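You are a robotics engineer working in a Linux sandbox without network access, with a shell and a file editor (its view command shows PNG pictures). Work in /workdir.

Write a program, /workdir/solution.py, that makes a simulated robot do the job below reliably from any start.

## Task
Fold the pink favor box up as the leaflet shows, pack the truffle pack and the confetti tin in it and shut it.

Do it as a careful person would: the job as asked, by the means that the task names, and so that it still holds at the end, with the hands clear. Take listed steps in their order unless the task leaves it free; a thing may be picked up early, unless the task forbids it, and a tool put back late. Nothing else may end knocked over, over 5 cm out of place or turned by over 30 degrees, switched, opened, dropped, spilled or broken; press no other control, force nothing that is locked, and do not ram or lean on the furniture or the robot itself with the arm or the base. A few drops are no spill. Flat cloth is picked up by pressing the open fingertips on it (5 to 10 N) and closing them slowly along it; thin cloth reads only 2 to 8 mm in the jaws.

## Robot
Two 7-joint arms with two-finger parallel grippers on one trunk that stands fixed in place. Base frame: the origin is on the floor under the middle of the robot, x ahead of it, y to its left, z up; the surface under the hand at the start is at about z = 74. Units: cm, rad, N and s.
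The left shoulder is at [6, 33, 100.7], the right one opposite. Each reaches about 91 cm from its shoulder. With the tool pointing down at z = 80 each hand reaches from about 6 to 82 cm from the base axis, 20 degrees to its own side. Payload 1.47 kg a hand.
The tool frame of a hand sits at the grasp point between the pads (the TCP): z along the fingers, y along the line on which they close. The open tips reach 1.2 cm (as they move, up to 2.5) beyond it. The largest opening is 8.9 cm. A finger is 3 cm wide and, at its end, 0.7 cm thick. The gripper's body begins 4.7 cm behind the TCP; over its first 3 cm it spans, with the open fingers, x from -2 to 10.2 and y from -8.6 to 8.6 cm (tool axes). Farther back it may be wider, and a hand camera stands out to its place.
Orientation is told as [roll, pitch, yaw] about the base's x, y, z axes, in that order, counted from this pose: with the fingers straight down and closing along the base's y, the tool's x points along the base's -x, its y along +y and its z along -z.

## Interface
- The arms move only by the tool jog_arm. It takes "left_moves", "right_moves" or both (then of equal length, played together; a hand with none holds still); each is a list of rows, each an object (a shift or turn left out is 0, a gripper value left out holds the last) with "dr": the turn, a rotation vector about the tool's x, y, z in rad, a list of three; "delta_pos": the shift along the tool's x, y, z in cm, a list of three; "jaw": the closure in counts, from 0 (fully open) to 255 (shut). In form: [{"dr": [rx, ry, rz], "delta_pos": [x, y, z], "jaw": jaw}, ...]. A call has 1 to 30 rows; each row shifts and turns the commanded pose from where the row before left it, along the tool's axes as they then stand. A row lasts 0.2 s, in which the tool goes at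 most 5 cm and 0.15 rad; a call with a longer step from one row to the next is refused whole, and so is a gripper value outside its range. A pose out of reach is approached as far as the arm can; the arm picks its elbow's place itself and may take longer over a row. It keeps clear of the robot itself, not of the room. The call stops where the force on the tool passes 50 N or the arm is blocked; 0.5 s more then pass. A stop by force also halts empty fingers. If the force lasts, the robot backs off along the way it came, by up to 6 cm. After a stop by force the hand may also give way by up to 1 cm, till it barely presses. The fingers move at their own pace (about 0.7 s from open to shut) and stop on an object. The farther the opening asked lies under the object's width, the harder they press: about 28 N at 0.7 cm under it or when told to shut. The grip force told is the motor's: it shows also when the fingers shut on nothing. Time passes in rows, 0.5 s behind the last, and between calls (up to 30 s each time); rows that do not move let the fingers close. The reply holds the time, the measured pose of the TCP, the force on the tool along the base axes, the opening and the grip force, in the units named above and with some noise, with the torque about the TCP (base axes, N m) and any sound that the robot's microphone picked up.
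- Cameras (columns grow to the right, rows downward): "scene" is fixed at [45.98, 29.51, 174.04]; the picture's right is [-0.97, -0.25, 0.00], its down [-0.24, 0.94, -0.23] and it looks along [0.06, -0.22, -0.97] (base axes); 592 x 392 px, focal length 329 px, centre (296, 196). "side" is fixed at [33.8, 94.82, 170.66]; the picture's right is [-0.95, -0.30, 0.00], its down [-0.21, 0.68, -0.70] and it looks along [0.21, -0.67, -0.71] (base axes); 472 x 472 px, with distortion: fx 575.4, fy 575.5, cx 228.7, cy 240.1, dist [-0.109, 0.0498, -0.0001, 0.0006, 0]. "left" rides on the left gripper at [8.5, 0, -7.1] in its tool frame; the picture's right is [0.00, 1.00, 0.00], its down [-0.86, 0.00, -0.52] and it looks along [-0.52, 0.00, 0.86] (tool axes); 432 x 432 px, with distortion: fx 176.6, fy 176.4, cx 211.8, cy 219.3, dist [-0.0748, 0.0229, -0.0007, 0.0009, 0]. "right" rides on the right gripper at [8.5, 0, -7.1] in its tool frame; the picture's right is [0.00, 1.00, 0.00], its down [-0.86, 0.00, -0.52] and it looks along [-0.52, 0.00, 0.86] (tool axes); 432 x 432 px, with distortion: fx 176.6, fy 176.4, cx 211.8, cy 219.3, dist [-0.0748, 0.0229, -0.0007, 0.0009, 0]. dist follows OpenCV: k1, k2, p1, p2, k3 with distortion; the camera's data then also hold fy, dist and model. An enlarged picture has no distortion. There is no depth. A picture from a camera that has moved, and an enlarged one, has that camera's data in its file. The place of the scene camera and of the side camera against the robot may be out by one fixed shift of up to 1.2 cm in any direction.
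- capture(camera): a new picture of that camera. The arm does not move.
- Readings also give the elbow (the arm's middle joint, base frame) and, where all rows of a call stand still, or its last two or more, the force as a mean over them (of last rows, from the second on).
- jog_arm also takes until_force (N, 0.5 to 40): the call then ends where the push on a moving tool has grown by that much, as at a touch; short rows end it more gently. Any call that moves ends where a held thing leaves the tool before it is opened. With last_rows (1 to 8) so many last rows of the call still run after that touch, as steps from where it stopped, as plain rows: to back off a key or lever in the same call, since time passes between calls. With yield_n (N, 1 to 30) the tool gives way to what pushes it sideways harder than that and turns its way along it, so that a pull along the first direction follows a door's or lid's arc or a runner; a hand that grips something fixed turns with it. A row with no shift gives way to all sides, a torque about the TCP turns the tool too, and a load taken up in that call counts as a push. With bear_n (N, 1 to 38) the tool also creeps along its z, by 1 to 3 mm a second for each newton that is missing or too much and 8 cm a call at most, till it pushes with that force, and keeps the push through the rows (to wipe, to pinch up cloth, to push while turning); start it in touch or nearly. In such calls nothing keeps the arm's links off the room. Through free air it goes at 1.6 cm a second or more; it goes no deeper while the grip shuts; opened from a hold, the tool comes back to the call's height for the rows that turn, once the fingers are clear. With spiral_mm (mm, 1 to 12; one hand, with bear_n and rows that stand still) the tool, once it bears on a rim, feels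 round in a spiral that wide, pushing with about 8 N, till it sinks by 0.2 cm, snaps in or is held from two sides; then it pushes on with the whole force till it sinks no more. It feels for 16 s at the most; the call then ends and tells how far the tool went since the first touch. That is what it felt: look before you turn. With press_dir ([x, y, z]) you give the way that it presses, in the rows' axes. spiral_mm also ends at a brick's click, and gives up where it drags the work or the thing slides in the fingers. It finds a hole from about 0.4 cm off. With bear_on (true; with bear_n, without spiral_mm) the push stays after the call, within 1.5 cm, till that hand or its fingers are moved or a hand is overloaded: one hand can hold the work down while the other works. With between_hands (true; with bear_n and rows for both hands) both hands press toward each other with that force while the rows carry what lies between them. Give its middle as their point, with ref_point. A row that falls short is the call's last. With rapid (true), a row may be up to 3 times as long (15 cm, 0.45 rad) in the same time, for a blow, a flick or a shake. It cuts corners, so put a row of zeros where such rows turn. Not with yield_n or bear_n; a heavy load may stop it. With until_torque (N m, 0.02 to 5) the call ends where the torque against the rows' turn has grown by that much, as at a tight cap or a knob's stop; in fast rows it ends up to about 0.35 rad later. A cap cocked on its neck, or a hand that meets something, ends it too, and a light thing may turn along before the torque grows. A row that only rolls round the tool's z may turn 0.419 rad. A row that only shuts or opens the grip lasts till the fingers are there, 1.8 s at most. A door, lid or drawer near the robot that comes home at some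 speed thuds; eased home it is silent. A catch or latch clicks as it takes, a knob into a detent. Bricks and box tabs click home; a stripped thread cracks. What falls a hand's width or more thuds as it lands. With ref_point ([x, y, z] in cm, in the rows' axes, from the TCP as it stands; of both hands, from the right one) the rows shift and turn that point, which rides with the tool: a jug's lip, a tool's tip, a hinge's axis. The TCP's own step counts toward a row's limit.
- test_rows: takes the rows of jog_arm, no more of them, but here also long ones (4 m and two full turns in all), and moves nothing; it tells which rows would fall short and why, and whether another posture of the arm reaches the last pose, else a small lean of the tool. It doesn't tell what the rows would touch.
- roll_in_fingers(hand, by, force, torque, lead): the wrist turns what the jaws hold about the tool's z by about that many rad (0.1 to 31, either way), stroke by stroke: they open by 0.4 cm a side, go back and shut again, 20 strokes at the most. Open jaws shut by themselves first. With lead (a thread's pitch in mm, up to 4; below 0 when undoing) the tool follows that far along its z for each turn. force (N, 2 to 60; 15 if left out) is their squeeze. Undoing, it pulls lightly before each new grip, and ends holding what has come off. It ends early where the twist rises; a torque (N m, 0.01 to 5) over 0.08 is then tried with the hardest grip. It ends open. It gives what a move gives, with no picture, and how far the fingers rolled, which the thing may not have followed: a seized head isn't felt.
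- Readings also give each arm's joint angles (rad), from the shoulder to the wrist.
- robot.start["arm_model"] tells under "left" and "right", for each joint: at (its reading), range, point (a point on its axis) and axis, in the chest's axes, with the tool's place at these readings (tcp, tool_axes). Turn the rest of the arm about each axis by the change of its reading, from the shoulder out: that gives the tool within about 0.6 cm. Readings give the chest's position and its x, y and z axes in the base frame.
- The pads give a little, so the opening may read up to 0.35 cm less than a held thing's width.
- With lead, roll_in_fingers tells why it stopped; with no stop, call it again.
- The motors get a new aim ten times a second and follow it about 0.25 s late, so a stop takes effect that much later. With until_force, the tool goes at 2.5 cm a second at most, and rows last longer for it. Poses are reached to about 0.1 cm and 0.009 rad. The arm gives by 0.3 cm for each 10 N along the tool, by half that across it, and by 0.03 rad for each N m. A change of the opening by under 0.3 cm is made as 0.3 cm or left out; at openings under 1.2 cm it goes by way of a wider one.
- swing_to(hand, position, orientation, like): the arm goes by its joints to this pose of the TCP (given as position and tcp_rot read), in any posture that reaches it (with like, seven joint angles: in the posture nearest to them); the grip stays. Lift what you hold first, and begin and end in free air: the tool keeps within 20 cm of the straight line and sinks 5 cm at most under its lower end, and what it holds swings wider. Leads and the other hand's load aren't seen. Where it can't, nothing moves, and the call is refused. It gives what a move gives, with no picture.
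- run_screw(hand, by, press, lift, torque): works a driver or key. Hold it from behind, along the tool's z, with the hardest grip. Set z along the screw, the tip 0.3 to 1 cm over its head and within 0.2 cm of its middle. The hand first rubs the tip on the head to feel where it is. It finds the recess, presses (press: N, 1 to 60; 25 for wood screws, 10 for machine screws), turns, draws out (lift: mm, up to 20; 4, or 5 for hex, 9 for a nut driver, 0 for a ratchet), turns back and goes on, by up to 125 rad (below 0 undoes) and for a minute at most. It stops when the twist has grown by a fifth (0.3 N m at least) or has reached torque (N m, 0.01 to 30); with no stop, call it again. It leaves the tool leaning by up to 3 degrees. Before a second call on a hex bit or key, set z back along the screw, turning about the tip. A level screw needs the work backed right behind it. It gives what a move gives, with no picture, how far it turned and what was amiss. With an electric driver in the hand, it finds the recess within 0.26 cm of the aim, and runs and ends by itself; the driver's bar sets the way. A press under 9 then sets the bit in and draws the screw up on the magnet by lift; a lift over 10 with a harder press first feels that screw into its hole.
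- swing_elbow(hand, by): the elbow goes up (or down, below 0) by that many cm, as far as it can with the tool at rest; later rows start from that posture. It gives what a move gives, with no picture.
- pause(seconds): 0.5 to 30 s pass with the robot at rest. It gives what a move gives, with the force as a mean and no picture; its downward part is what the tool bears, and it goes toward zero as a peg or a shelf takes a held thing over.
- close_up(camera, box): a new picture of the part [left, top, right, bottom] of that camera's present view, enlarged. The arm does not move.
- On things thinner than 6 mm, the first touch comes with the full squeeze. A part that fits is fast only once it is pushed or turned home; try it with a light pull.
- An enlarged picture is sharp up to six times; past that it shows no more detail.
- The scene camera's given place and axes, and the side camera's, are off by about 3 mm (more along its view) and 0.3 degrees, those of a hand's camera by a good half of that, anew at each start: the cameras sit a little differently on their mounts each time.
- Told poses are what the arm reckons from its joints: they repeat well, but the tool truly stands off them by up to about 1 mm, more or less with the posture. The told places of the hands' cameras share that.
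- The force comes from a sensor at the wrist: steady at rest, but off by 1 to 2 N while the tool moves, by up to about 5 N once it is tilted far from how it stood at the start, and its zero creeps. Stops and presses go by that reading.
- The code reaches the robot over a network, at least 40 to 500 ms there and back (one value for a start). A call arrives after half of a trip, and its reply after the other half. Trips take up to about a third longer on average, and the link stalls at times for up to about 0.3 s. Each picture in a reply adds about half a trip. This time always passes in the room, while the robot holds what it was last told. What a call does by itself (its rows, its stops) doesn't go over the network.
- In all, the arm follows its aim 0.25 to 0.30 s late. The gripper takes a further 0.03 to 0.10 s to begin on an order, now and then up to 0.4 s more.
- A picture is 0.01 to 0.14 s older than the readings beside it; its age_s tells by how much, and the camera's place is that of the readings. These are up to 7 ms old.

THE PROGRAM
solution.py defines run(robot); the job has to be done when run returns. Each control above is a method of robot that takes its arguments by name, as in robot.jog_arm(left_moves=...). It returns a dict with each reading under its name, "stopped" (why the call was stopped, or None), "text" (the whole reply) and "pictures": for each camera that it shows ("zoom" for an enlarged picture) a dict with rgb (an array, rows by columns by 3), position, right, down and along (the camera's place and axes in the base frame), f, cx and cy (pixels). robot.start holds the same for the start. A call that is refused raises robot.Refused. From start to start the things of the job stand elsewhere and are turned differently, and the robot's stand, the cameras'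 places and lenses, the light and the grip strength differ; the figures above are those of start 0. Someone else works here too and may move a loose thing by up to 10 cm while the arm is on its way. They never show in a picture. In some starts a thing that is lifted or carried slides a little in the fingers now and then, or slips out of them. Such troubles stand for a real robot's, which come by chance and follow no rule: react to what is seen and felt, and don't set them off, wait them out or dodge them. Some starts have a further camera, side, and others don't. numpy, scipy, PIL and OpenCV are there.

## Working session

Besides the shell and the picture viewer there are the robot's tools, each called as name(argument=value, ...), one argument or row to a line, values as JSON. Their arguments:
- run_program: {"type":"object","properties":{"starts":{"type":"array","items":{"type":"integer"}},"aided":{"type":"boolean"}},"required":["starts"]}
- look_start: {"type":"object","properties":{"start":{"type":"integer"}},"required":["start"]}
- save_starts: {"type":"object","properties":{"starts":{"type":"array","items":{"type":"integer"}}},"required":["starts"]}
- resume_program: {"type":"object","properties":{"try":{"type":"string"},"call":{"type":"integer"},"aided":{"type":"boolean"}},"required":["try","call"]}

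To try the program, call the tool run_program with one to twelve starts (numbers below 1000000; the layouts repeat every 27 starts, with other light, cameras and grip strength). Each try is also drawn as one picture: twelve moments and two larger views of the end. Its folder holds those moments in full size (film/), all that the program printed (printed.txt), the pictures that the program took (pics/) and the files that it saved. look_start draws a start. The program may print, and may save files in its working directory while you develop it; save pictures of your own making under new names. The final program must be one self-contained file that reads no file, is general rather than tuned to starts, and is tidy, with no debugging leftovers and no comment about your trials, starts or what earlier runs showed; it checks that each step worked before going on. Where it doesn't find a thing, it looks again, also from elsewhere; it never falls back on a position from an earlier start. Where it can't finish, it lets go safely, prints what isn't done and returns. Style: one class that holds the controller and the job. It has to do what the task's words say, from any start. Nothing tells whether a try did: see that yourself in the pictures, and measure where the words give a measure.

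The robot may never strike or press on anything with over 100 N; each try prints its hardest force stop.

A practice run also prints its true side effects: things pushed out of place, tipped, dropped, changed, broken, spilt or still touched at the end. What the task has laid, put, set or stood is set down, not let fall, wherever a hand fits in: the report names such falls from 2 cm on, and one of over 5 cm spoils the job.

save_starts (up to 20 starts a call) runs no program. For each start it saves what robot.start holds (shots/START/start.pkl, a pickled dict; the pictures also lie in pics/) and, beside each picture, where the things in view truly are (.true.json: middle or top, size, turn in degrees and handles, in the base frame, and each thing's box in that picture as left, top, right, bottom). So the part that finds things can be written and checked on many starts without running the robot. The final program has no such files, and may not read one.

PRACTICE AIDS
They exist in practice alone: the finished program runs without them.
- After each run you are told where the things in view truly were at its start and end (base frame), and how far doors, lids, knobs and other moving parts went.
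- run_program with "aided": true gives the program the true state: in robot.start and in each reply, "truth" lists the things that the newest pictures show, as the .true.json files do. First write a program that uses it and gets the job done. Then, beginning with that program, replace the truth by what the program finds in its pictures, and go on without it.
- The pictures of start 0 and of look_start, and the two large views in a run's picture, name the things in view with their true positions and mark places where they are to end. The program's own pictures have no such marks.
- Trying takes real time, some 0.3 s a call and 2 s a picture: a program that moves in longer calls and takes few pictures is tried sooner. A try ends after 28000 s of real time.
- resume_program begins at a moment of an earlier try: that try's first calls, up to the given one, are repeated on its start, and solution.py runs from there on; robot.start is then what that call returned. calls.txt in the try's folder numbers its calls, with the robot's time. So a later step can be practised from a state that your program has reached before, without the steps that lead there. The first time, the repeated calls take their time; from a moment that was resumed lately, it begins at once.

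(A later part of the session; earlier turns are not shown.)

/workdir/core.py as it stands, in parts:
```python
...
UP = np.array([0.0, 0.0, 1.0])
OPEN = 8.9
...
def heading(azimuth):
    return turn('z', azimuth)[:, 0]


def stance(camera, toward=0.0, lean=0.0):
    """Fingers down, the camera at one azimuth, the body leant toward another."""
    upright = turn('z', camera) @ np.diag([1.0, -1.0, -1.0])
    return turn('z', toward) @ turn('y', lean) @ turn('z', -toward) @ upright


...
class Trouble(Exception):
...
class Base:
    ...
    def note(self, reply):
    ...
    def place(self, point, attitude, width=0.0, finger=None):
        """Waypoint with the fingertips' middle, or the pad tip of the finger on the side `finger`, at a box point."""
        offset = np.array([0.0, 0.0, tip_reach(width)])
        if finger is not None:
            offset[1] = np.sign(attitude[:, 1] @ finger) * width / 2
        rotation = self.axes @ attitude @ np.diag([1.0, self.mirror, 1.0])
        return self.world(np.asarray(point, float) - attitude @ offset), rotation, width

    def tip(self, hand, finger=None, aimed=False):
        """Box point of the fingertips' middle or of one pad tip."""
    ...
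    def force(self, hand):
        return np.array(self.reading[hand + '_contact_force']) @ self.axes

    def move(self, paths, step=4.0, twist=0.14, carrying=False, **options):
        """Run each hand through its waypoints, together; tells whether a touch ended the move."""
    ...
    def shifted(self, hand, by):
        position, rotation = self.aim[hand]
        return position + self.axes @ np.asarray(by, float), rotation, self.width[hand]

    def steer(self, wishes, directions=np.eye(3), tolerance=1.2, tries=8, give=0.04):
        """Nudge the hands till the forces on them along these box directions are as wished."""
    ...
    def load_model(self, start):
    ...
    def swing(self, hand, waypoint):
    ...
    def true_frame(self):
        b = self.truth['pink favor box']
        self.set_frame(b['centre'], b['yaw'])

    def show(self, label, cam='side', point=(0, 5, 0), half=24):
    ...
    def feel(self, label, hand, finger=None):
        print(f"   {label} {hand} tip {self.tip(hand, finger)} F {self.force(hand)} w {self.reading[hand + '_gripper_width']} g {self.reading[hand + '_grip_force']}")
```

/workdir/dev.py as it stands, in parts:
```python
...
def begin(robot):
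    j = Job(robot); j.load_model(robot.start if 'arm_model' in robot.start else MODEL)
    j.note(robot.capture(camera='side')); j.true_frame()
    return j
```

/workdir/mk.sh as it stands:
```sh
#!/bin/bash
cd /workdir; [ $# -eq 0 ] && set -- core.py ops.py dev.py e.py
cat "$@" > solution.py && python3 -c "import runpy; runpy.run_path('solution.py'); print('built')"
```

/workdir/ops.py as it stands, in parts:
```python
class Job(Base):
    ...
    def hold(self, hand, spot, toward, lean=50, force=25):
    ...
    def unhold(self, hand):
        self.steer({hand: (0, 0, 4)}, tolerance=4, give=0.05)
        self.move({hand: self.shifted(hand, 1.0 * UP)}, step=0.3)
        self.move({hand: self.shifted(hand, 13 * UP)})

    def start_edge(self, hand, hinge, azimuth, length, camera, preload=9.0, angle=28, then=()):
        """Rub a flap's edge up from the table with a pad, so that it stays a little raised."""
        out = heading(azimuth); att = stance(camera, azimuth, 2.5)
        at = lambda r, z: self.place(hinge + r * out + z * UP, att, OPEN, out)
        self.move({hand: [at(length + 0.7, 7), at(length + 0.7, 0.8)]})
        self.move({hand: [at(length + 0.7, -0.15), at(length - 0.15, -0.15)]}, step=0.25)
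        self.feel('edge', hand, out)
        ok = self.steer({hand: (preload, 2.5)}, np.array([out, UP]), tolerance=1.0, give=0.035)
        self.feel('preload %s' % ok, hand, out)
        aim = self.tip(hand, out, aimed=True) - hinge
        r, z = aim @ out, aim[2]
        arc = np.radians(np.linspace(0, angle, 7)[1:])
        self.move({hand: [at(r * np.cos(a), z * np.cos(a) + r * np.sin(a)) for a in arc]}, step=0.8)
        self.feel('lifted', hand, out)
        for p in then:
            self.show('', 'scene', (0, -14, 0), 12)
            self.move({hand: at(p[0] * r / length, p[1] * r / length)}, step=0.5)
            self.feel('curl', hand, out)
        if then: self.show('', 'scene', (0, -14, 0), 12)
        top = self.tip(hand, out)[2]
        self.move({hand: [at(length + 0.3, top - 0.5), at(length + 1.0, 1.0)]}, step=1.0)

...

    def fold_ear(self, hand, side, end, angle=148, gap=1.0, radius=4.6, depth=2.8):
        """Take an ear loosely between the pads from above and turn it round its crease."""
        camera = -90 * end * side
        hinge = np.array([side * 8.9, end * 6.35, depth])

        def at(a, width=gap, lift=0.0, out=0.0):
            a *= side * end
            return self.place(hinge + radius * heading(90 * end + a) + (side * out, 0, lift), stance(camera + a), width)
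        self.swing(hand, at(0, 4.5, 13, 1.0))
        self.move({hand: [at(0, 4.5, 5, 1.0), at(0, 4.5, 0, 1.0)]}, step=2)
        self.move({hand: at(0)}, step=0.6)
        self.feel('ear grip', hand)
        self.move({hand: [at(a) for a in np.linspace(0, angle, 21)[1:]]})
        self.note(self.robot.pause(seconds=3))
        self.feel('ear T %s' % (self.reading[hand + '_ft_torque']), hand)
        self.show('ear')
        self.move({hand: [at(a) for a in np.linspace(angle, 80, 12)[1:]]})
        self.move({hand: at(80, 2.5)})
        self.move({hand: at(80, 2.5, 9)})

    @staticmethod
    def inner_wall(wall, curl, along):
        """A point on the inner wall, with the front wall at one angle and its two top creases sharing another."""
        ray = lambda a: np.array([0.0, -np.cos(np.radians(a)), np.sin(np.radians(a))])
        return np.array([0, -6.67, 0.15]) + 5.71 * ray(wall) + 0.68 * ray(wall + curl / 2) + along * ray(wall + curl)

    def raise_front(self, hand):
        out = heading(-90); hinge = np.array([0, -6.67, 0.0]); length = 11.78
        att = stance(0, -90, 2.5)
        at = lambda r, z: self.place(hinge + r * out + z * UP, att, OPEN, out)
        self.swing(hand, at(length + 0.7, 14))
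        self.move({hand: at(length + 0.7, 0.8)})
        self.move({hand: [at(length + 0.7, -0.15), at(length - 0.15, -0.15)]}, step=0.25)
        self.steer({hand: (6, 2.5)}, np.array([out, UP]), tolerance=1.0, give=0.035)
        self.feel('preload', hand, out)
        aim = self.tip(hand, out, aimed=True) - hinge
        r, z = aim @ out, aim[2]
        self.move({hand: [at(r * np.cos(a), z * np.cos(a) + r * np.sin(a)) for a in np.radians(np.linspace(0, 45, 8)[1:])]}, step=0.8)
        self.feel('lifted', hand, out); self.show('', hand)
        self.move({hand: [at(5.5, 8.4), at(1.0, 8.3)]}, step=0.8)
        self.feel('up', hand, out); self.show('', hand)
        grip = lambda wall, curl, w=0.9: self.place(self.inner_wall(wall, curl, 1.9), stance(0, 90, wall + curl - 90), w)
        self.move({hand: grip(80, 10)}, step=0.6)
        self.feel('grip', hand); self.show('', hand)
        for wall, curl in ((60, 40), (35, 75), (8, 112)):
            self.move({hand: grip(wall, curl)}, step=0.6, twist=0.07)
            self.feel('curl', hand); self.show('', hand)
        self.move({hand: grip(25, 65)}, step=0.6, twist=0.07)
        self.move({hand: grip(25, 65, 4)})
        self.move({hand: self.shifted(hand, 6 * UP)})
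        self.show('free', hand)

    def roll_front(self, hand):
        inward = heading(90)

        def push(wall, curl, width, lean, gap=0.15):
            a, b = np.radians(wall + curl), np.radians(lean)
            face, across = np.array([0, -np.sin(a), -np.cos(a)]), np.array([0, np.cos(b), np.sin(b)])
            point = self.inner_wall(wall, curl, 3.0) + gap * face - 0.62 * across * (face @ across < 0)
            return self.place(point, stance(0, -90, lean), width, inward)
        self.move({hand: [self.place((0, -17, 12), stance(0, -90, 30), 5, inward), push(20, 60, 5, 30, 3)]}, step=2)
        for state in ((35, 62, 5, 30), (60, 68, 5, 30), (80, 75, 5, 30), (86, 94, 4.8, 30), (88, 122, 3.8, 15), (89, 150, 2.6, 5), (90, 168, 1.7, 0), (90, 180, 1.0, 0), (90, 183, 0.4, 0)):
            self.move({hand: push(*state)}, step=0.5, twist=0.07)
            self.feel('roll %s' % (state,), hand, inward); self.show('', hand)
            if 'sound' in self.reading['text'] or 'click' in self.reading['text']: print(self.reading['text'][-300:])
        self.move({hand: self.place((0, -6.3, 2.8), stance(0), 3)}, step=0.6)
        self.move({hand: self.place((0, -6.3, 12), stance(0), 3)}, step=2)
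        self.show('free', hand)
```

resume_program(
  try="027_start20",
  call=131,
  aided=true,
)

```text
start 20: the program ran to its end; ended at 485 s after 146 calls; force stops 0; side effects: favor is still touched; picture: runs/029_start20/film.png
truly, at the start (base frame, cm): pink favor box middle [56.3, -4.6, 74.1], turned 0.0 degrees; truffle pack middle [54.7, -32.8, 74.9], turned 177.0 degrees; pink favor box inside top [56.3, -4.5, 74.3], turned 0.0 degrees; confetti tin middle [70.2, 27.6, 74.9], turned -93.0 degrees; pink favor box left front ear middle [44.8, -13.9, 74.1], turned to -0.0 degrees (shut 90.0, open 0.0); pink favor box inner wall middle [56.3, -20.5, 74.1], turned to -0.0 degrees (shut 90.0, open 0.0); pink favor box wall top middle [56.3, -17.4, 74.1], turned to -0.0 degrees (shut 90.0, open 0.0); pink favor box front wall middle [56.3, -14.2, 74.1], turned to -0.0 degrees (shut 90.0, open 0.0); pink favor box left side middle [44.8, -4.6, 74.1], turned to -0.0 degrees (shut 90.0, open 0.0); coupe glass middle [54.1, -41.7, 78.4], turned -90.0 degrees; pink favor box left back ear middle [44.8, 4.6, 74.1], turned to 0.0 degrees (shut 90.0, open 0.0); coupe glass middle [51.5, -51.5, 78.4], turned -90.0 degrees; pink favor box right front ear middle [67.8, -13.9, 74.1], turned to -0.0 degrees (shut 90.0, open 0.0); coupe glass middle [61.9, -48.1, 78.4], turned -90.0 degrees; coupe glass middle [69.3, -41.2, 78.4], turned -90.0 degrees; pink favor box back wall middle [56.3, 4.9, 74.1], turned to -0.0 degrees (shut 90.0, open 0.0)
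truly, at the end (base frame, cm): pink favor box middle [55.7, -4.4, 74.1], turned 0.0 degrees; truffle pack middle [54.7, -32.8, 74.9], turned 177.0 degrees; pink favor box inside top [55.7, -4.3, 74.3], turned 0.0 degrees; confetti tin middle [70.2, 27.6, 74.9], turned -93.0 degrees; pink favor box inner wall middle [55.6, -20.3, 74.3], turned to 1.0 degrees (shut 90.0, open 0.0); pink favor box wall top middle [55.6, -17.2, 74.2], turned to 0.8 degrees (shut 90.0, open 0.0); pink favor box back wall middle [55.8, 5.1, 74.1], turned to 0.0 degrees (shut 90.0, open 0.0); pink favor box front wall middle [55.7, -14.0, 74.2], turned to 0.0 degrees (shut 90.0, open 0.0); pink favor box left back ear middle [49.7, 2.3, 77.3], turned to 82.1 degrees (shut 90.0, open 0.0); pink favor box right back ear middle [62.1, 2.3, 77.5], turned to 81.4 degrees (shut 90.0, open 0.0); pink favor box left side middle [46.7, -4.4, 77.0], turned to 82.8 degrees (shut 90.0, open 0.0); pink favor box right side middle [64.9, -4.5, 77.0], turned to 79.8 degrees (shut 90.0, open 0.0); pink favor box right front ear middle [62.0, -11.2, 77.5], turned to 82.5 degrees (shut 90.0, open 0.0); pink favor box left front ear middle [49.6, -11.1, 77.3], turned to 82.7 degrees (shut 90.0, open 0.0); pink favor box lid middle [55.9, 14.1, 74.1], turned to -0.0 degrees (shut 90.0, open 0.0); pink favor box right lid wing middle [66.2, 14.3, 74.2], turned to 0.0 degrees (shut 90.0, open 0.0)
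truly, parts that move: pink favor box left front ear turns from 90 (shut) to 0 (open) degrees: -0 at the start, -0 to 82.8 on the way, 82.7 at the end; pink favor box inner wall turns from 90 (shut) to 0 (open) degrees: -0 at the start, -0 to 3.7 on the way, 1 at the end; pink favor box wall top turns from 90 (shut) to 0 (open) degrees: -0 at the start, -0 to 4.1 on the way, 0.8 at the end; pink favor box front wall turns from 90 (shut) to 0 (open) degrees: -0 at the start, -0 to 5.6 on the way, 0 at the end; pink favor box left side turns from 90 (shut) to 0 (open) degrees: -0 at the start, -0 to 82.8 on the way, 82.8 at the end; pink favor box left back ear turns from 90 (shut) to 0 (open) degrees: 0 at the start, 0 to 82.1 on the way, 82.1 at the end; pink favor box right front ear turns from 90 (shut) to 0 (open) degrees: -0 at the start, -0 to 82.5 on the way, 82.5 at the end; pink favor box back wall turns from 90 (shut) to 0 (open) degrees: -0 at the start, -0 to -0 on the way, 0 at the end
   hold left tip [0.12 3.38 1.35] F [-0.6 -0.1 24. ] w 0.0 g 21.3
277s held: lbe=82 lfe=83 ls=83 rbe=81 rfe=82 rs=80 | box [55.8, -4.9, 74.1] 0.0 0
2.5 6 2.5 0.7 True tip [-18.47  -0.01] F [-6.3  2.5] -> [-18.39   1.22] [-5.1  0.3] [3.4, 2.8, 2.5] [55.8, -4.8, 74.1]
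2.5 6 2.5 0.15 True tip [-18.47   0.  ] F [-5.8  3.2] -> [-18.36   1.19] [-5.2  0.2] [4.5, 2.9, 2.5] [55.8, -4.8, 74.1]
2.5 9 2.5 0.7 True tip [-18.38   0.01] F [-8.5  1.9] -> [-18.3    1.24] [-7.9  0.4] [3.8, 3.4, 3.0] [55.8, -4.7, 74.1]
2.5 9 2.5 0.15 True tip [-18.36   0.02] F [-8.3  1.9] -> [-18.24   1.2 ] [-7.7  0.1] [3.9, 3.2, 2.8] [55.8, -4.7, 74.1]
2.5 12 2.5 0.15 True tip [-18.26   0.01] F [-11.1   2. ] -> [-18.12   1.17] [-10.    0.7] [2.9, 4.1, 3.7] [55.8, -4.6, 74.1]
2.5 4 2.5 0.15 True tip [-18.2   -0.03] F [-4.1  2.7] -> [-18.14   1.15] [-3.2 -0.5] [4.6, 2.4, 2.0] [55.8, -4.6, 74.1]
2.5 9 6 0.15 True tip [-18.23  -0.02] F [-9.   5.2] -> [-18.16   0.95] [-8.2  0.3] [3.4, 2.4, 2.1] [55.8, -4.6, 74.1]
0.5 6 2.5 0.15 True tip [-18.28   0.  ] F [-5.2  2.1] -> [-18.15   1.21] [-4.5  0. ] [4.6, 2.6, 2.2] [55.8, -4.6, 74.1]
      (resume) stopped in row 5 (right hand): the held thing left the tool; the commanded pose is now the measured one
0.5 9 2.5 0.15 True tip [-18.26   0.02] F [-8.1  3.1] -> [-18.03   1.12] [-6.1  0.5] [3.1, 2.6, 2.4] [55.8, -4.5, 74.1]
6 6 2.5 0.15 True tip [-18.1    0.01] F [-5.2  1.8] -> [-18.     1.19] [-5.7  0.3] [4.5, 2.9, 2.4] [55.8, -4.5, 74.1]
6 9 2.5 0.15 True tip [-18.11   0.02] F [-8.3  3.1] -> [-18.02   1.2 ] [-7.6  0.3] [3.7, 3.2, 2.8] [55.7, -4.5, 74.1]
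-2 6 2.5 0.15 True tip [-18.19   0.24] F [-5.8  2.4] -> [-18.     1.53] [-3.6 -0.3] [5.6, 3.2, 2.7] [55.7, -4.5, 74.1]
-2 9 2.5 0.15 True tip [-18.19   0.23] F [-8.3  2.7] -> [-17.99   1.33] [-6.2  0.5] [4.5, 3.3, 2.9] [55.7, -4.4, 74.1]
```

```bash
cd /workdir && python3 - <<'EOF'
s=open('ops.py').read()
i=s.index("    def start_edge("); k=s.index("    def fold_ear(")
s=s[:i]+'''    def hook(self, hand, hinge, azimuth, length, camera, preload=8.0, angle=58):
        """Press a pad against a flat panel's edge and carry the edge up by friction."""
        out = heading(azimuth); att = stance(camera, azimuth, 2.5)
        at = lambda r, z: self.place(hinge + r * out + z * UP, att, OPEN, out)
        for _ in range(5):
            self.move({hand: at(length + 0.8, 0.8)})
            free = self.force(hand)
            self.move({hand: [at(length + 0.8, -0.15), at(length - 0.15, -0.15)]}, step=0.25)
            self.steer({hand: (preload + free @ out, 2.5 + free[2])}, np.array([out, UP]), tolerance=1.0, give=0.035)
            self.feel('preload', hand, out)
            aim = self.tip(hand, out, aimed=True) - hinge
            arc = lambda a: at(aim @ out * np.cos(np.radians(a)), aim[2] * np.cos(np.radians(a)) + aim @ out * np.sin(np.radians(a)))
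            self.move({hand: arc(30 / length)}, step=0.12)
            self.move({hand: [arc(a) for a in np.linspace(30 / length, 26, 5)[1:]]}, step=0.6)
            self.feel('lifted', hand, out)
            if (self.force(hand) - free) @ out > 1.5:
                self.move({hand: [arc(a) for a in np.linspace(26, angle, 6)[1:]]}, step=0.8)
                return
            self.move({hand: at(length + 0.8, length * 0.45)})
        raise Trouble('an edge would not lift')

    def bend(self, hand, hinge, azimuth, length, camera, angle, press=0, dwell=10):
        """Push a raised panel on past upright, hold it there and let it spring back."""
        out = heading(azimuth); att = stance(camera, azimuth, 2.5)
        at = lambda r, z: self.place(hinge + r * out + z * UP, att, OPEN, out)
        radius = length - 1.7
        polar = lambda a: at(radius * np.cos(a) + 0.15 * np.sin(a), 0.15 + radius * np.sin(a) - 0.15 * np.cos(a))
        arc = np.radians(np.linspace(85, angle, 6))
        self.move({hand: [polar(a) for a in arc]}, step=0.8)
        if press:
            normal = np.sin(np.radians(angle)) * out - np.cos(np.radians(angle)) * UP
            self.steer({hand: (press,)}, normal[None], tolerance=1.0, give=0.07)
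        self.note(self.robot.pause(seconds=dwell))
        self.feel('over', hand, out)
        self.show('over')
        self.move({hand: [polar(a) for a in arc[::-1]] + [at(3.5, radius), at(3.5, 9)]}, step=1.5)

'''+s[k:]
i=s.index("        self.move({hand: at(length + 0.7, 0.8)})\n        self.move({hand: [at(length + 0.7, -0.15), at(length - 0.15, -0.15)]}, step=0.25)\n        self.steer({hand: (6, 2.5)}")
k=s.index("        self.feel('lifted', hand, out); self.show('', hand)")
s=s[:i]+"        self.hook(hand, hinge, -90, length, 0, preload=7, angle=45)\n"+s[k:]
open('ops.py','w').write(s)
EOF
cat > e.py <<'EOF'


def run(robot):
    j = begin(robot)
    j.hold(j.aft, (0, 3.5), 90, force=25); j.show('held'); j.true_frame()
    j.raise_front(j.fore); j.true_frame()
    j.roll_front(j.fore)
EOF
./mk.sh
```

```text
built
```

resume_program(
  try="027_start20",
  call=131,
  aided=true,
)

```text
start 20: the program ran to its end; ended at 354 s after 59 calls; force stops 0; side effects: favor is still touched; picture: runs/030_start20/film.png
truly, at the start (base frame, cm): pink favor box middle [56.3, -4.6, 74.1], turned 0.0 degrees; truffle pack middle [54.7, -32.8, 74.9], turned 177.0 degrees; pink favor box inside top [56.3, -4.5, 74.3], turned 0.0 degrees; confetti tin middle [70.2, 27.6, 74.9], turned -93.0 degrees; pink favor box left front ear middle [44.8, -13.9, 74.1], turned to -0.0 degrees (shut 90.0, open 0.0); pink favor box inner wall middle [56.3, -20.5, 74.1], turned to -0.0 degrees (shut 90.0, open 0.0); pink favor box wall top middle [56.3, -17.4, 74.1], turned to -0.0 degrees (shut 90.0, open 0.0); pink favor box front wall middle [56.3, -14.2, 74.1], turned to -0.0 degrees (shut 90.0, open 0.0); pink favor box left side middle [44.8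, -4.6, 74.1], turned to -0.0 degrees (shut 90.0, open 0.0); coupe glass middle [54.1, -41.7, 78.4], turned -90.0 degrees; pink favor box left back ear middle [44.8, 4.6, 74.1], turned to 0.0 degrees (shut 90.0, open 0.0); coupe glass middle [51.5, -51.5, 78.4], turned -90.0 degrees; pink favor box right front ear middle [67.8, -13.9, 74.1], turned to -0.0 degrees (shut 90.0, open 0.0); coupe glass middle [61.9, -48.1, 78.4], turned -90.0 degrees; coupe glass middle [69.3, -41.2, 78.4], turned -90.0 degrees; pink favor box back wall middle [56.3, 4.9, 74.1], turned to -0.0 degrees (shut 90.0, open 0.0)
truly, at the end (base frame, cm): pink favor box middle [55.8, -4.8, 74.1], turned 0.0 degrees; truffle pack middle [54.7, -32.8, 74.9], turned 177.0 degrees; pink favor box inside top [55.8, -4.6, 74.3], turned 0.0 degrees; confetti tin middle [70.2, 27.6, 74.9], turned -93.0 degrees; pink favor box back wall middle [55.7, 4.7, 74.2], turned to 0.0 degrees (shut 90.0, open 0.0); pink favor box left back ear middle [49.6, 1.9, 77.3], turned to 82.1 degrees (shut 90.0, open 0.0); pink favor box right back ear middle [62.0, 2.0, 77.5], turned to 81.4 degrees (shut 90.0, open 0.0); pink favor box left side middle [46.8, -4.8, 77.0], turned to 82.8 degrees (shut 90.0, open 0.0); pink favor box right side middle [64.9, -4.7, 77.0], turned to 79.8 degrees (shut 90.0, open 0.0); pink favor box left front ear middle [49.7, -11.5, 77.3], turned to 82.7 degrees (shut 90.0, open 0.0); pink favor box right front ear middle [62.1, -11.5, 77.5], turned to 82.5 degrees (shut 90.0, open 0.0); pink favor box lid middle [55.7, 13.7, 74.2], turned to -0.0 degrees (shut 90.0, open 0.0); pink favor box front wall middle [55.8, -14.3, 74.3], turned to 3.1 degrees (shut 90.0, open 0.0); pink favor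 box wall top middle [55.8, -17.5, 74.5], turned to -1.4 degrees (shut 90.0, open 0.0); pink favor box inner wall middle [55.8, -20.6, 74.5], turned to -1.0 degrees (shut 90.0, open 0.0); pink favor box right lid wing middle [66.0, 14.1, 74.2], turned to 0.0 degrees (shut 90.0, open 0.0)
truly, parts that move: pink favor box left front ear turns from 90 (shut) to 0 (open) degrees: -0 at the start, -0 to 82.8 on the way, 82.7 at the end; pink favor box inner wall turns from 90 (shut) to 0 (open) degrees: -0 at the start, -1 to 10.8 on the way, -1 at the end; pink favor box wall top turns from 90 (shut) to 0 (open) degrees: -0 at the start, -1.5 to 11.7 on the way, -1.4 at the end; pink favor box front wall turns from 90 (shut) to 0 (open) degrees: -0 at the start, -0 to 13.4 on the way, 3.1 at the end; pink favor box left side turns from 90 (shut) to 0 (open) degrees: -0 at the start, -0 to 82.8 on the way, 82.8 at the end; pink favor box left back ear turns from 90 (shut) to 0 (open) degrees: 0 at the start, 0 to 82.1 on the way, 82.1 at the end; pink favor box right front ear turns from 90 (shut) to 0 (open) degrees: -0 at the start, -0 to 82.5 on the way, 82.5 at the end; pink favor box back wall turns from 90 (shut) to 0 (open) degrees: -0 at the start, -0 to -0 on the way, 0 at the end
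   hold left tip [0.12 3.38 1.35] F [-0.6 -0.1 24. ] w 0.0 g 21.3
277s held: lbe=82 lfe=83 ls=83 rbe=81 rfe=82 rs=80 | box [55.8, -4.9, 74.1] 0.0 0
   preload right tip [  0.04 -18.47  -0.01] F [-0.9 -6.9  2. ] w 8.92 g 0.5
   lifted right tip [  0.01 -17.14   4.81] F [-0.3 -4.6  0.6] w 8.88 g 0.1
   lifted right tip [ -0.02 -14.68   7.9 ] F [-0.4 -0.1  0.3] w 8.88 g 0.0
301s : fw=3 iw=-1 wt=-2 | box [55.8, -4.8, 74.1] 0.0 0
   up right tip [-0.07 -7.61  8.22] F [ 0.  -0.1  0. ] w 8.88 g 0.1
304s :  | box [55.8, -4.8, 74.1] 0.0 0
   grip right tip [-0.05 -7.68  8.31] F [-0.4  0.4  0.2] w 0.93 g 0.1
308s :  | box [55.8, -4.8, 74.1] 0.0 0
   curl right tip [-0.05 -9.3   7.58] F [-0.4  0.   0.4] w 0.93 g 0.1
310s :  | box [55.8, -4.8, 74.1] 0.0 0
   curl right tip [ -0.   -10.86   5.79] F [-0.3  0.1  0.4] w 0.93 g 0.1
312s :  | box [55.8, -4.8, 74.1] 0.0 0
   curl right tip [  0.01 -11.65   3.21] F [-0.4  0.1  0.5] w 0.93 g 0.0
315s :  | box [55.8, -4.8, 74.1] 0.0 0
321s free:  | box [55.8, -4.8, 74.1] 0.0 0
   roll (35, 62, 5, 30) right tip [ -0.05 -11.9    6.67] F [-0.4 -0.2 -0.3] w 5.0 g 0.0
328s :  | box [55.8, -4.8, 74.1] 0.0 0
   roll (60, 68, 5, 30) right tip [-0.03 -8.28  7.87] F [-0.6 -0.2 -0.4] w 5.0 g 0.1
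331s :  | box [55.8, -4.8, 74.1] 0.0 0
   roll (80, 75, 5, 30) right tip [ 0.01 -4.67  7.73] F [-0.6  0.2 -0.3] w 5.0 g 0.0
334s :  | box [55.8, -4.8, 74.1] 0.0 0
   roll (86, 94, 4.8, 30) right tip [ 0.02 -3.6   6.41] F [-0.5  0.1 -0.2] w 4.74 g 0.0
337s :  | box [55.8, -4.8, 74.1] 0.0 0
   roll (88, 122, 3.8, 15) right tip [-0.03 -3.65  4.71] F [-0.5  0.  -0.1] w 3.74 g 0.1
340s :  | box [55.8, -4.8, 74.1] 0.0 0
   roll (89, 150, 2.6, 5) right tip [ 0.04 -4.43  3.43] F [-0.5  0.5  0.1] w 2.59 g 0.1
342s :  | box [55.8, -4.8, 74.1] 0.0 0
   roll (90, 168, 1.7, 0) right tip [ 0.03 -5.23  2.96] F [-0.7  0.  -0.8] w 1.63 g 0.0
344s :  | box [55.8, -4.8, 74.1] 0.0 0
   roll (90, 180, 1.0, 0) right tip [-0.01 -5.81  2.77] F [-0.1  0.   0.2] w 1.04 g 0.1
346s :  | box [55.8, -4.8, 74.1] 0.0 0
   roll (90, 183, 0.4, 0) right tip [ 0.01 -6.03  2.74] F [-0.3  0.5 -0.2] w 0.33 g 0.0
348s :  | box [55.8, -4.8, 74.1] 0.0 0
353s free:  | box [55.8, -4.8, 74.1] 0.0 0
```

```bash
cd /workdir && python3 - <<'EOF'
s=open('ops.py').read()
i=s.index("    def hook("); k=s.index("    def bend(")
s=s[:i]+'''    def hook(self, hand, hinge, azimuth, length, camera, preload=8.0, angle=58, curl=0.0):
        """Carry a flat panel's edge up by friction on a pad; once it stays off the table, take it again from below."""
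        out = heading(azimuth); att = stance(camera, azimuth, 2.5)
        at = lambda r, z: self.place(hinge + r * out + z * UP, att, OPEN, out)
        raised = False
        for _ in range(6):
            self.move({hand: at(length + 0.8, 0.8)})
            free = self.force(hand)
            self.move({hand: [at(length + 0.8, -0.15), at(length - 0.15, -0.15)]}, step=0.25)
            self.steer({hand: (preload * (0.6 if raised else 1.0) + free @ out, 2.5 + free[2])}, np.array([out, UP]), tolerance=1.0, give=0.035)
            self.feel('preload', hand, out)
            aim = self.tip(hand, out, aimed=True) - hinge

            def arc(degrees):
                radius, a = aim @ out - curl * min(degrees / 26, 1.5), np.radians(degrees)
                return at(radius * np.cos(a), aim[2] * np.cos(a) + radius * np.sin(a))
            self.move({hand: arc(30 / length)}, step=0.12)
            self.move({hand: [arc(a) for a in np.linspace(30 / length, 26, 5)[1:]]}, step=0.6)
            self.feel('lifted', hand, out); self.show('', 'scene')
            held = (self.force(hand) - free) @ out > 1.5
            if held and raised:
                self.move({hand: [arc(a) for a in np.linspace(26, angle, 6)[1:]]}, step=0.8)
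                return
            raised = raised or held
            self.move({hand: at(length + 0.8, length * 0.4)}, step=1.0)
            self.show('let go', 'scene')
        raise Trouble('an edge would not lift')

'''+s[k:]
s=s.replace("preload=7, angle=45)","preload=8, angle=45, curl=0.7)")
open('ops.py','w').write(s)
EOF
./mk.sh
```

```text
built
```

resume_program(
  try="027_start20",
  call=131,
  aided=true,
)

```text
start 20: the program ran to its end; ended at 370 s after 71 calls; force stops 0; side effects: favor is still touched; picture: runs/031_start20/film.png
truly, at the start (base frame, cm): pink favor box middle [56.3, -4.6, 74.1], turned 0.0 degrees; truffle pack middle [54.7, -32.8, 74.9], turned 177.0 degrees; pink favor box inside top [56.3, -4.5, 74.3], turned 0.0 degrees; confetti tin middle [70.2, 27.6, 74.9], turned -93.0 degrees; pink favor box left front ear middle [44.8, -13.9, 74.1], turned to -0.0 degrees (shut 90.0, open 0.0); pink favor box inner wall middle [56.3, -20.5, 74.1], turned to -0.0 degrees (shut 90.0, open 0.0); pink favor box wall top middle [56.3, -17.4, 74.1], turned to -0.0 degrees (shut 90.0, open 0.0); pink favor box front wall middle [56.3, -14.2, 74.1], turned to -0.0 degrees (shut 90.0, open 0.0); pink favor box left side middle [44.8, -4.6, 74.1], turned to -0.0 degrees (shut 90.0, open 0.0); coupe glass middle [54.1, -41.7, 78.4], turned -90.0 degrees; pink favor box left back ear middle [44.8, 4.6, 74.1], turned to 0.0 degrees (shut 90.0, open 0.0); coupe glass middle [51.5, -51.5, 78.4], turned -90.0 degrees; pink favor box right front ear middle [67.8, -13.9, 74.1], turned to -0.0 degrees (shut 90.0, open 0.0); coupe glass middle [61.9, -48.1, 78.4], turned -90.0 degrees; coupe glass middle [69.3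, -41.2, 78.4], turned -90.0 degrees; pink favor box back wall middle [56.3, 4.9, 74.1], turned to -0.0 degrees (shut 90.0, open 0.0)
truly, at the end (base frame, cm): pink favor box middle [55.8, -4.8, 74.1], turned 0.0 degrees; truffle pack middle [54.7, -32.8, 74.9], turned 177.0 degrees; pink favor box inside top [55.8, -4.6, 74.3], turned 0.0 degrees; confetti tin middle [70.2, 27.6, 74.9], turned -93.0 degrees; pink favor box back wall middle [55.8, 4.7, 74.2], turned to 0.0 degrees (shut 90.0, open 0.0); pink favor box left back ear middle [49.8, 1.9, 77.2], turned to 82.1 degrees (shut 90.0, open 0.0); pink favor box right back ear middle [61.8, 1.9, 77.2], turned to 81.4 degrees (shut 90.0, open 0.0); pink favor box inner wall middle [55.8, -12.6, 80.6], turned to 66.8 degrees (shut 90.0, open 0.0); pink favor box wall top middle [55.8, -15.1, 79.0], turned to 33.1 degrees (shut 90.0, open 0.0); pink favor box left side middle [46.9, -4.8, 77.0], turned to 85.7 degrees (shut 90.0, open 0.0); pink favor box right side middle [64.7, -4.8, 77.0], turned to 85.1 degrees (shut 90.0, open 0.0); pink favor box front wall middle [55.8, -13.3, 76.4], turned to 51.5 degrees (shut 90.0, open 0.0); pink favor box left front ear middle [49.8, -11.4, 77.2], turned to 83.9 degrees (shut 90.0, open 0.0); pink favor box right front ear middle [61.7, -11.5, 77.2], turned to 83.5 degrees (shut 90.0, open 0.0); pink favor box lid middle [55.8, 13.7, 74.2], turned to -0.0 degrees (shut 90.0, open 0.0); pink favor box left lid wing middle [45.5, 14.0, 74.2], turned to 0.0 degrees (shut 90.0, open 0.0)
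truly, parts that move: pink favor box left front ear turns from 90 (shut) to 0 (open) degrees: -0 at the start, -0 to 99.8 on the way, 83.9 at the end; pink favor box inner wall turns from 90 (shut) to 0 (open) degrees: -0 at the start, -0 to 120.4 on the way, 66.8 at the end; pink favor box wall top turns from 90 (shut) to 0 (open) degrees: -0 at the start, -0 to 65.5 on the way, 33.1 at the end; pink favor box front wall turns from 90 (shut) to 0 (open) degrees: -0 at the start, -0 to 91.7 on the way, 51.5 at the end; pink favor box left side turns from 90 (shut) to 0 (open) degrees: -0 at the start, -0 to 87.7 on the way, 85.7 at the end; pink favor box left back ear turns from 90 (shut) to 0 (open) degrees: 0 at the start, 0 to 82.1 on the way, 82.1 at the end; pink favor box right front ear turns from 90 (shut) to 0 (open) degrees: -0 at the start, -0 to 98.7 on the way, 83.5 at the end; pink favor box back wall turns from 90 (shut) to 0 (open) degrees: -0 at the start, -0 to 1.4 on the way, 0 at the end
18.27  -0.01] F [-0.5 -4.4  2.7] w 8.88 g 0.2
   lifted right tip [  0.01 -16.36   4.46] F [-0.1 -2.9  0.3] w 8.88 g 0.2
314s : fw=12 iw=11 wt=25 | box [55.8, -4.8, 74.1] 0.0 0
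   lifted right tip [ -0.04 -13.97   7.14] F [ 0.2 -2.2  0.5] w 8.88 g 0.8
316s : fw=28 iw=13 wt=29 | box [55.8, -4.8, 74.1] 0.0 0
   up right tip [ 0.02 -7.62  8.32] F [-0.4 -1.9  2.3] w 8.88 g 1.2
320s : fw=74 iw=8 lfe=86 ls=82 rfe=86 wt=23 | box [55.8, -4.8, 74.1] 0.0 0
   grip right tip [ 0.03 -7.67  8.32] F [-0.1 -0.6 -0.6] w 0.85 g 0.2
323s : iw=5 wt=17 | box [55.8, -4.8, 74.1] 0.0 0
   curl right tip [ 0.01 -9.27  7.57] F [ 1.6 -0.2 -1. ] w 0.89 g 1.9
325s : fw=66 iw=6 lfe=84 rfe=84 wt=18 | box [55.8, -4.8, 74.1] 0.0 0
   curl right tip [  0.08 -10.81   6.1 ] F [-0.3 -0.5  4.3] w 0.96 g 3.2
328s : fw=46 iw=16 lfe=83 wt=37 | box [55.8, -4.8, 74.1] 0.0 0
   curl right tip [  0.08 -11.72   3.44] F [-0.9 -2.1  5.5] w 0.89 g 0.5
330s : fw=31 wt=66 | box [55.8, -4.8, 74.1] 0.0 0
338s free: fw=38 iw=5 wt=33 | box [55.7, -4.8, 74.1] 0.0 0
   roll (35, 62, 5, 30) right tip [  0.03 -11.89   6.77] F [-0.5 -0.5  0.1] w 5.07 g 0.1
344s : fw=47 | box [55.7, -4.8, 74.1] 0.0 0
   roll (60, 68, 5, 30) right tip [ 0.   -8.29  7.92] F [-0.6 -0.8 -0.3] w 5.03 g 0.0
347s : fw=70 lfe=85 rfe=84 wt=38 | box [55.7, -4.8, 74.1] 0.0 0
   roll (80, 75, 5, 30) right tip [ 0.04 -4.66  7.8 ] F [-0.9 -1.6  0.3] w 5.07 g 0.0
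351s : fw=91 iw=8 lfe=97 rfe=98 wt=43 | box [55.7, -4.8, 74.1] 0.0 0
   roll (86, 94, 4.8, 30) right tip [ 0.04 -3.4   7.15] F [-3.1 -1.3 10.3] w 4.96 g 3.6
353s : iw=30 lfe=100 rfe=99 | box [55.7, -4.8, 74.1] 0.0 0
   roll (88, 122, 3.8, 15) right tip [ 0.05 -2.88  5.9 ] F [-4.7  1.2 15.7] w 4.22 g 6.9
356s : iw=66 lfe=96 rfe=96 rs=81 wt=35 | box [55.8, -4.8, 74.1] 0.0 0
   roll (89, 150, 2.6, 5) right tip [ 0.08 -3.48  5.02] F [-9.8 -2.3 24.6] w 3.48 g 19.1
358s : iw=96 lfe=92 ls=83 rfe=92 rs=83 wt=28 | box [55.8, -4.8, 74.1] 0.0 0
   roll (90, 168, 1.7, 0) right tip [ 0.08 -4.08  4.7 ] F [-10.5  -2.4  27. ] w 2.81 g 21.4
360s : iw=104 ls=84 rs=84 wt=35 | box [55.8, -4.8, 74.1] 0.0 0
   roll (90, 180, 1.0, 0) right tip [ 0.23 -4.9   4.37] F [-8.3 -2.3 25.1] w 1.96 g 21.1
362s : fw=90 iw=108 lfe=90 ls=86 rfe=90 rs=86 wt=43 | box [55.8, -4.8, 74.1] 0.0 0
   roll (90, 183, 0.4, 0) right tip [ 0.23 -5.84  3.81] F [-5.2 -7.5 18.1] w 1.0 g 18.2
364s : iw=120 ls=88 rs=88 wt=59 | box [55.8, -4.8, 74.1] 0.0 0
369s free: fw=52 iw=67 lfe=84 ls=86 rfe=84 rs=85 wt=33 | box [55.8, -4.8, 74.1] 0.0 0
```

```bash
cd /workdir && python3 - <<'EOF'
s=open('ops.py').read()
s=s.replace("self.feel('lifted', hand, out); self.show('', 'scene')","self.feel('lifted', hand, out)")
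s=s.replace("            self.show('let go', 'scene')\n","")
i=s.index("        grip = lambda wall, curl"); k=s.index("    def roll_front(")
s=s[:i]+'''        grip = lambda wall, top, inner, w: self.place(self.inner_wall(wall, top, inner, 2.0), stance(0, 90, wall + top + inner - 90), w)
        self.move({hand: grip(76, 14, 4, 1.5)}, step=0.6)
        self.move({hand: grip(76, 14, 4, 0)}, step=0.6)
        self.feel('grip', hand); self.show('', hand)
        for state in ((55, 25, 25), (30, 38, 50), (6, 50, 72)):
            self.move({hand: grip(*state, 0)}, step=0.6, twist=0.07)
            self.feel('curl', hand); self.show('', hand)
        self.note(self.robot.pause(seconds=5))
        self.move({hand: grip(25, 32, 35, 0)}, step=0.6, twist=0.07)
        self.move({hand: grip(25, 32, 35, 4)})
        self.move({hand: self.shifted(hand, 6 * UP)})
        self.show('free', hand)

'''+s[k:]
s=s.replace("def inner_wall(wall, curl, along):","def inner_wall(wall, top, inner, along):")
s=s.replace("0.68 * ray(wall + curl / 2) + along * ray(wall + curl)","0.68 * ray(wall + top) + along * ray(wall + top + inner)")
s=s.replace("self.inner_wall(wall, curl, 3.0)","self.inner_wall(wall, curl / 2, curl / 2, 3.4)")
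s=s.replace("((35, 62, 5, 30), (60, 68, 5, 30), (80, 75, 5, 30), (86, 94, 4.8, 30), (88, 122, 3.8, 15), (89, 150, 2.6, 5), (90, 168, 1.7, 0), (90, 180, 1.0, 0), (90, 183, 0.4, 0))",
 "((35, 68, 5.5, 30), (60, 72, 5.5, 30), (76, 82, 5.5, 30), (83, 98, 5.2, 30), (87, 122, 4.1, 15), (89, 150, 2.8, 5), (90, 168, 1.8, 0), (90, 180, 1.0, 0), (90, 183, 0.4, 0))")
open('ops.py','w').write(s)
EOF
cat > e.py <<'EOF'


def run(robot):
    j = Job(robot); j.load_model(robot.start); j.true_frame()
    j.hold(j.fore, (0, -5), -90)
    hand = j.aft
    j.show('held'); j.true_frame()
    j.swing(hand, j.place((0, 8, 16), stance(90), OPEN))
    for side in (1, -1):
        edge = (np.array([8.65 * side, 2, 0]), 90 - 90 * side, 5.75, 90)
        j.move({hand: j.place((15.2 * side, 2, 8), stance(90, edge[1], 2.5), OPEN, heading(edge[1]))})
        j.hook(hand, *edge)
        j.bend(hand, *edge, 148, press=15, dwell=30); j.show('side'); j.true_frame()
    j.unhold(j.fore); j.true_frame()
    j.hold(j.fore, (3, -15), -90, force=12)
    for side in (-1, 1):
        j.fold_ear(hand, side, 1); j.show('ear done'); j.true_frame()
    j.unhold(j.fore)
    j.hold(j.aft, (3, 16), 90, force=12)
    for side in (-1, 1):
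        j.fold_ear(j.fore, side, -1); j.show('ear done'); j.true_frame()
    j.unhold(j.aft)
    j.hold(j.aft, (0, 5.0), 90, lean=58, force=25); j.show('held'); j.true_frame()
    j.raise_front(j.fore); j.true_frame()
    j.roll_front(j.fore)
EOF
./mk.sh
```

```text
built
```

run_program(
  starts=[20],
  aided=true,
)

```text
start 20: the program ran to its end; ended at 435 s after 216 calls; force stops 0; side effects: favor is still touched; picture: runs/032_start20/film.png
truly, at the start (base frame, cm): pink favor box middle [56.3, -4.6, 74.1], turned 0.0 degrees; truffle pack middle [54.7, -32.8, 74.9], turned 177.0 degrees; pink favor box inside top [56.3, -4.5, 74.3], turned 0.0 degrees; confetti tin middle [70.2, 27.6, 74.9], turned -93.0 degrees; pink favor box left front ear middle [44.8, -13.9, 74.1], turned to -0.0 degrees (shut 90.0, open 0.0); pink favor box inner wall middle [56.3, -20.5, 74.1], turned to -0.0 degrees (shut 90.0, open 0.0); pink favor box wall top middle [56.3, -17.4, 74.1], turned to -0.0 degrees (shut 90.0, open 0.0); pink favor box front wall middle [56.3, -14.2, 74.1], turned to -0.0 degrees (shut 90.0, open 0.0); pink favor box left side middle [44.8, -4.6, 74.1], turned to -0.0 degrees (shut 90.0, open 0.0); coupe glass middle [54.1, -41.7, 78.4], turned -90.0 degrees; pink favor box left back ear middle [44.8, 4.6, 74.1], turned to 0.0 degrees (shut 90.0, open 0.0); coupe glass middle [51.5, -51.5, 78.4], turned -90.0 degrees; pink favor box right front ear middle [67.8, -13.9, 74.1], turned to -0.0 degrees (shut 90.0, open 0.0); coupe glass middle [61.9, -48.1, 78.4], turned -90.0 degrees; coupe glass middle [69.3, -41.2, 78.4], turned -90.0 degrees; pink favor box back wall middle [56.3, 4.9, 74.1], turned to -0.0 degrees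 (shut 90.0, open 0.0)
truly, at the end (base frame, cm): pink favor box middle [55.5, -4.6, 74.1], turned 0.0 degrees; truffle pack middle [54.7, -32.8, 74.9], turned 177.0 degrees; pink favor box inside top [55.5, -4.4, 74.3], turned 0.0 degrees; confetti tin middle [70.2, 27.6, 74.9], turned -93.0 degrees; pink favor box back wall middle [55.5, 4.9, 74.2], turned to 0.1 degrees (shut 90.0, open 0.0); pink favor box right back ear middle [61.2, 2.2, 76.9], turned to 80.8 degrees (shut 90.0, open 0.0); pink favor box left back ear middle [49.6, 2.1, 77.1], turned to 82.1 degrees (shut 90.0, open 0.0); pink favor box inner wall middle [55.5, -12.0, 80.1], turned to 48.0 degrees (shut 90.0, open 0.0); pink favor box wall top middle [55.5, -14.8, 78.9], turned to 62.1 degrees (shut 90.0, open 0.0); pink favor box right side middle [64.1, -4.6, 77.0], turned to 90.9 degrees (shut 90.0, open 0.0); pink favor box left side middle [46.7, -4.6, 77.0], turned to 88.3 degrees (shut 90.0, open 0.0); pink favor box lid middle [55.4, 13.9, 74.2], turned to -0.1 degrees (shut 90.0, open 0.0); pink favor box front wall middle [55.5, -13.1, 76.4], turned to 50.4 degrees (shut 90.0, open 0.0); pink favor box left front ear middle [49.7, -11.1, 77.1], turned to 85.9 degrees (shut 90.0, open 0.0); pink favor box right front ear middle [61.1, -11.0, 77.0], turned to 88.0 degrees (shut 90.0, open 0.0); pink favor box right lid wing middle [65.7, 14.2, 74.2], turned to 0.1 degrees (shut 90.0, open 0.0)
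truly, parts that move: pink favor box left front ear turns from 90 (shut) to 0 (open) degrees: -0 at the start, -26.3 to 143.4 on the way, 85.9 at the end; pink favor box inner wall turns from 90 (shut) to 0 (open) degrees: -0 at the start, -0 to 95.2 on the way, 48 at the end; pink favor box wall top turns from 90 (shut) to 0 (open) degrees: -0 at the start, -0.1 to 107.5 on the way, 62.1 at the end; pink favor box front wall turns from 90 (shut) to 0 (open) degrees: -0 at the start, -0 to 89 on the way, 50.4 at the end; pink favor box left side turns from 90 (shut) to 0 (open) degrees: -0 at the start, -0 to 146.9 on the way, 88.3 at the end; pink favor box left back ear turns from 90 (shut) to 0 (open) degrees: 0 at the start, -27.9 to 145.2 on the way, 82.1 at the end; pink favor box right front ear turns from 90 (shut) to 0 (open) degrees: -0 at the start, -69.8 to 146.4 on the way, 88 at the end; pink favor box back wall turns from 90 (shut) to 0 (open) degrees: -0 at the start, -1 to 0.1 on the way, 0.1 at the end
ght tip [  0.08 -16.59   4.58] F [-0.6 -6.9  3.1] w 8.92 g 0.1
   preload right tip [  0.08 -18.27  -0.01] F [-0.3 -4.8  2.8] w 8.88 g 0.4
   lifted right tip [  0.04 -16.49   4.52] F [-0.8 -4.9  1.1] w 8.88 g 0.3
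   lifted right tip [  0.05 -14.11   7.15] F [ 0.  -2.9  1.1] w 8.88 g 0.1
374s : fw=25 iw=13 wt=31 | box [55.5, -4.5, 74.1] 0.0 0
   up right tip [ 0.08 -7.73  8.43] F [ 0.  -2.3  2.6] w 8.88 g 0.2
377s : fw=70 iw=7 lfe=86 ls=83 rfe=87 rs=85 wt=29 | box [55.5, -4.5, 74.1] 0.0 0
   grip right tip [-0.03 -7.89  8.39] F [-0.8 -2.7  2.6] w 0.3 g 24.1
383s : fw=74 iw=1 wt=19 | box [55.5, -4.5, 74.1] 0.0 0
   curl right tip [-0.01 -9.3   7.5 ] F [-0.7 -0.8  4. ] w 0.3 g 23.5
385s : fw=54 iw=13 lfe=83 rfe=84 wt=37 | box [55.5, -4.5, 74.1] 0.0 0
   curl right tip [  0.01 -10.46   5.37] F [0.3 3.6 0.7] w 0.33 g 23.7
388s : fw=28 iw=15 wt=74 | box [55.5, -4.5, 74.1] 0.0 0
   curl right tip [ -0.   -10.69   3.04] F [0.9 5.7 2.4] w 0.33 g 23.6
390s : fw=6 wt=106 | box [55.5, -4.5, 74.1] 0.0 0
403s free: fw=22 iw=1 wt=62 | box [55.5, -4.6, 74.1] 0.0 0
   roll (35, 68, 5.5, 30) right tip [ -0.02 -11.5    7.02] F [-0.5 -0.6 -0.2] w 5.4 g 0.0
410s : fw=32 wt=68 | box [55.5, -4.6, 74.1] 0.0 0
   roll (60, 72, 5.5, 30) right tip [-0.04 -7.83  8.01] F [-0.6 -1.   0. ] w 5.4 g 0.0
413s : fw=50 iw=3 wt=78 | box [55.5, -4.6, 74.1] 0.0 0
   roll (76, 82, 5.5, 30) right tip [-0.02 -4.68  7.73] F [-0.4 -2.3  0.7] w 5.44 g 1.5
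416s : fw=62 iw=4 lfe=84 wt=88 | box [55.5, -4.6, 74.1] 0.0 0
   roll (83, 98, 5.2, 30) right tip [ 0.01 -3.47  6.71] F [-0.9 -1.5  4.7] w 5.14 g 3.2
418s : fw=75 iw=6 lfe=101 ls=84 rfe=94 | box [55.5, -4.6, 74.1] 0.0 0
   roll (87, 122, 4.1, 15) right tip [ 0.05 -3.24  5.46] F [-6.1 -6.5 13.6] w 4.44 g 8.4
421s : fw=81 iw=19 lfe=104 ls=92 rfe=97 rs=91 | box [55.5, -4.6, 74.1] 0.0 0
   roll (89, 150, 2.8, 5) right tip [ 0.07 -3.42  4.76] F [-10.5  -4.4  25.5] w 3.77 g 20.1
423s : fw=87 iw=95 lfe=102 rfe=90 wt=28 | box [55.5, -4.6, 74.1] 0.0 0
   roll (90, 168, 1.8, 0) right tip [-0.04 -5.11  2.8 ] F [-1.3  0.2  1.2] w 1.78 g 0.1
425s : fw=89 iw=78 lfe=90 ls=90 wt=87 | box [55.5, -4.6, 74.1] 0.0 0
   roll (90, 180, 1.0, 0) right tip [-0.02 -5.14  2.67] F [-0.7  3.2  4.5] w 1.78 g 17.1
427s : iw=82 wt=84 | box [55.5, -4.6, 74.1] 0.0 0
   roll (90, 183, 0.4, 0) right tip [-0.06 -5.27  2.69] F [-1.8  1.5  5.3] w 1.63 g 26.9
429s : iw=88 wt=80 | box [55.5, -4.6, 74.1] 0.0 0
434s free: fw=50 iw=48 lfe=86 ls=88 rfe=88 wt=62 | box [55.5, -4.6, 74.1] 0.0 0
```

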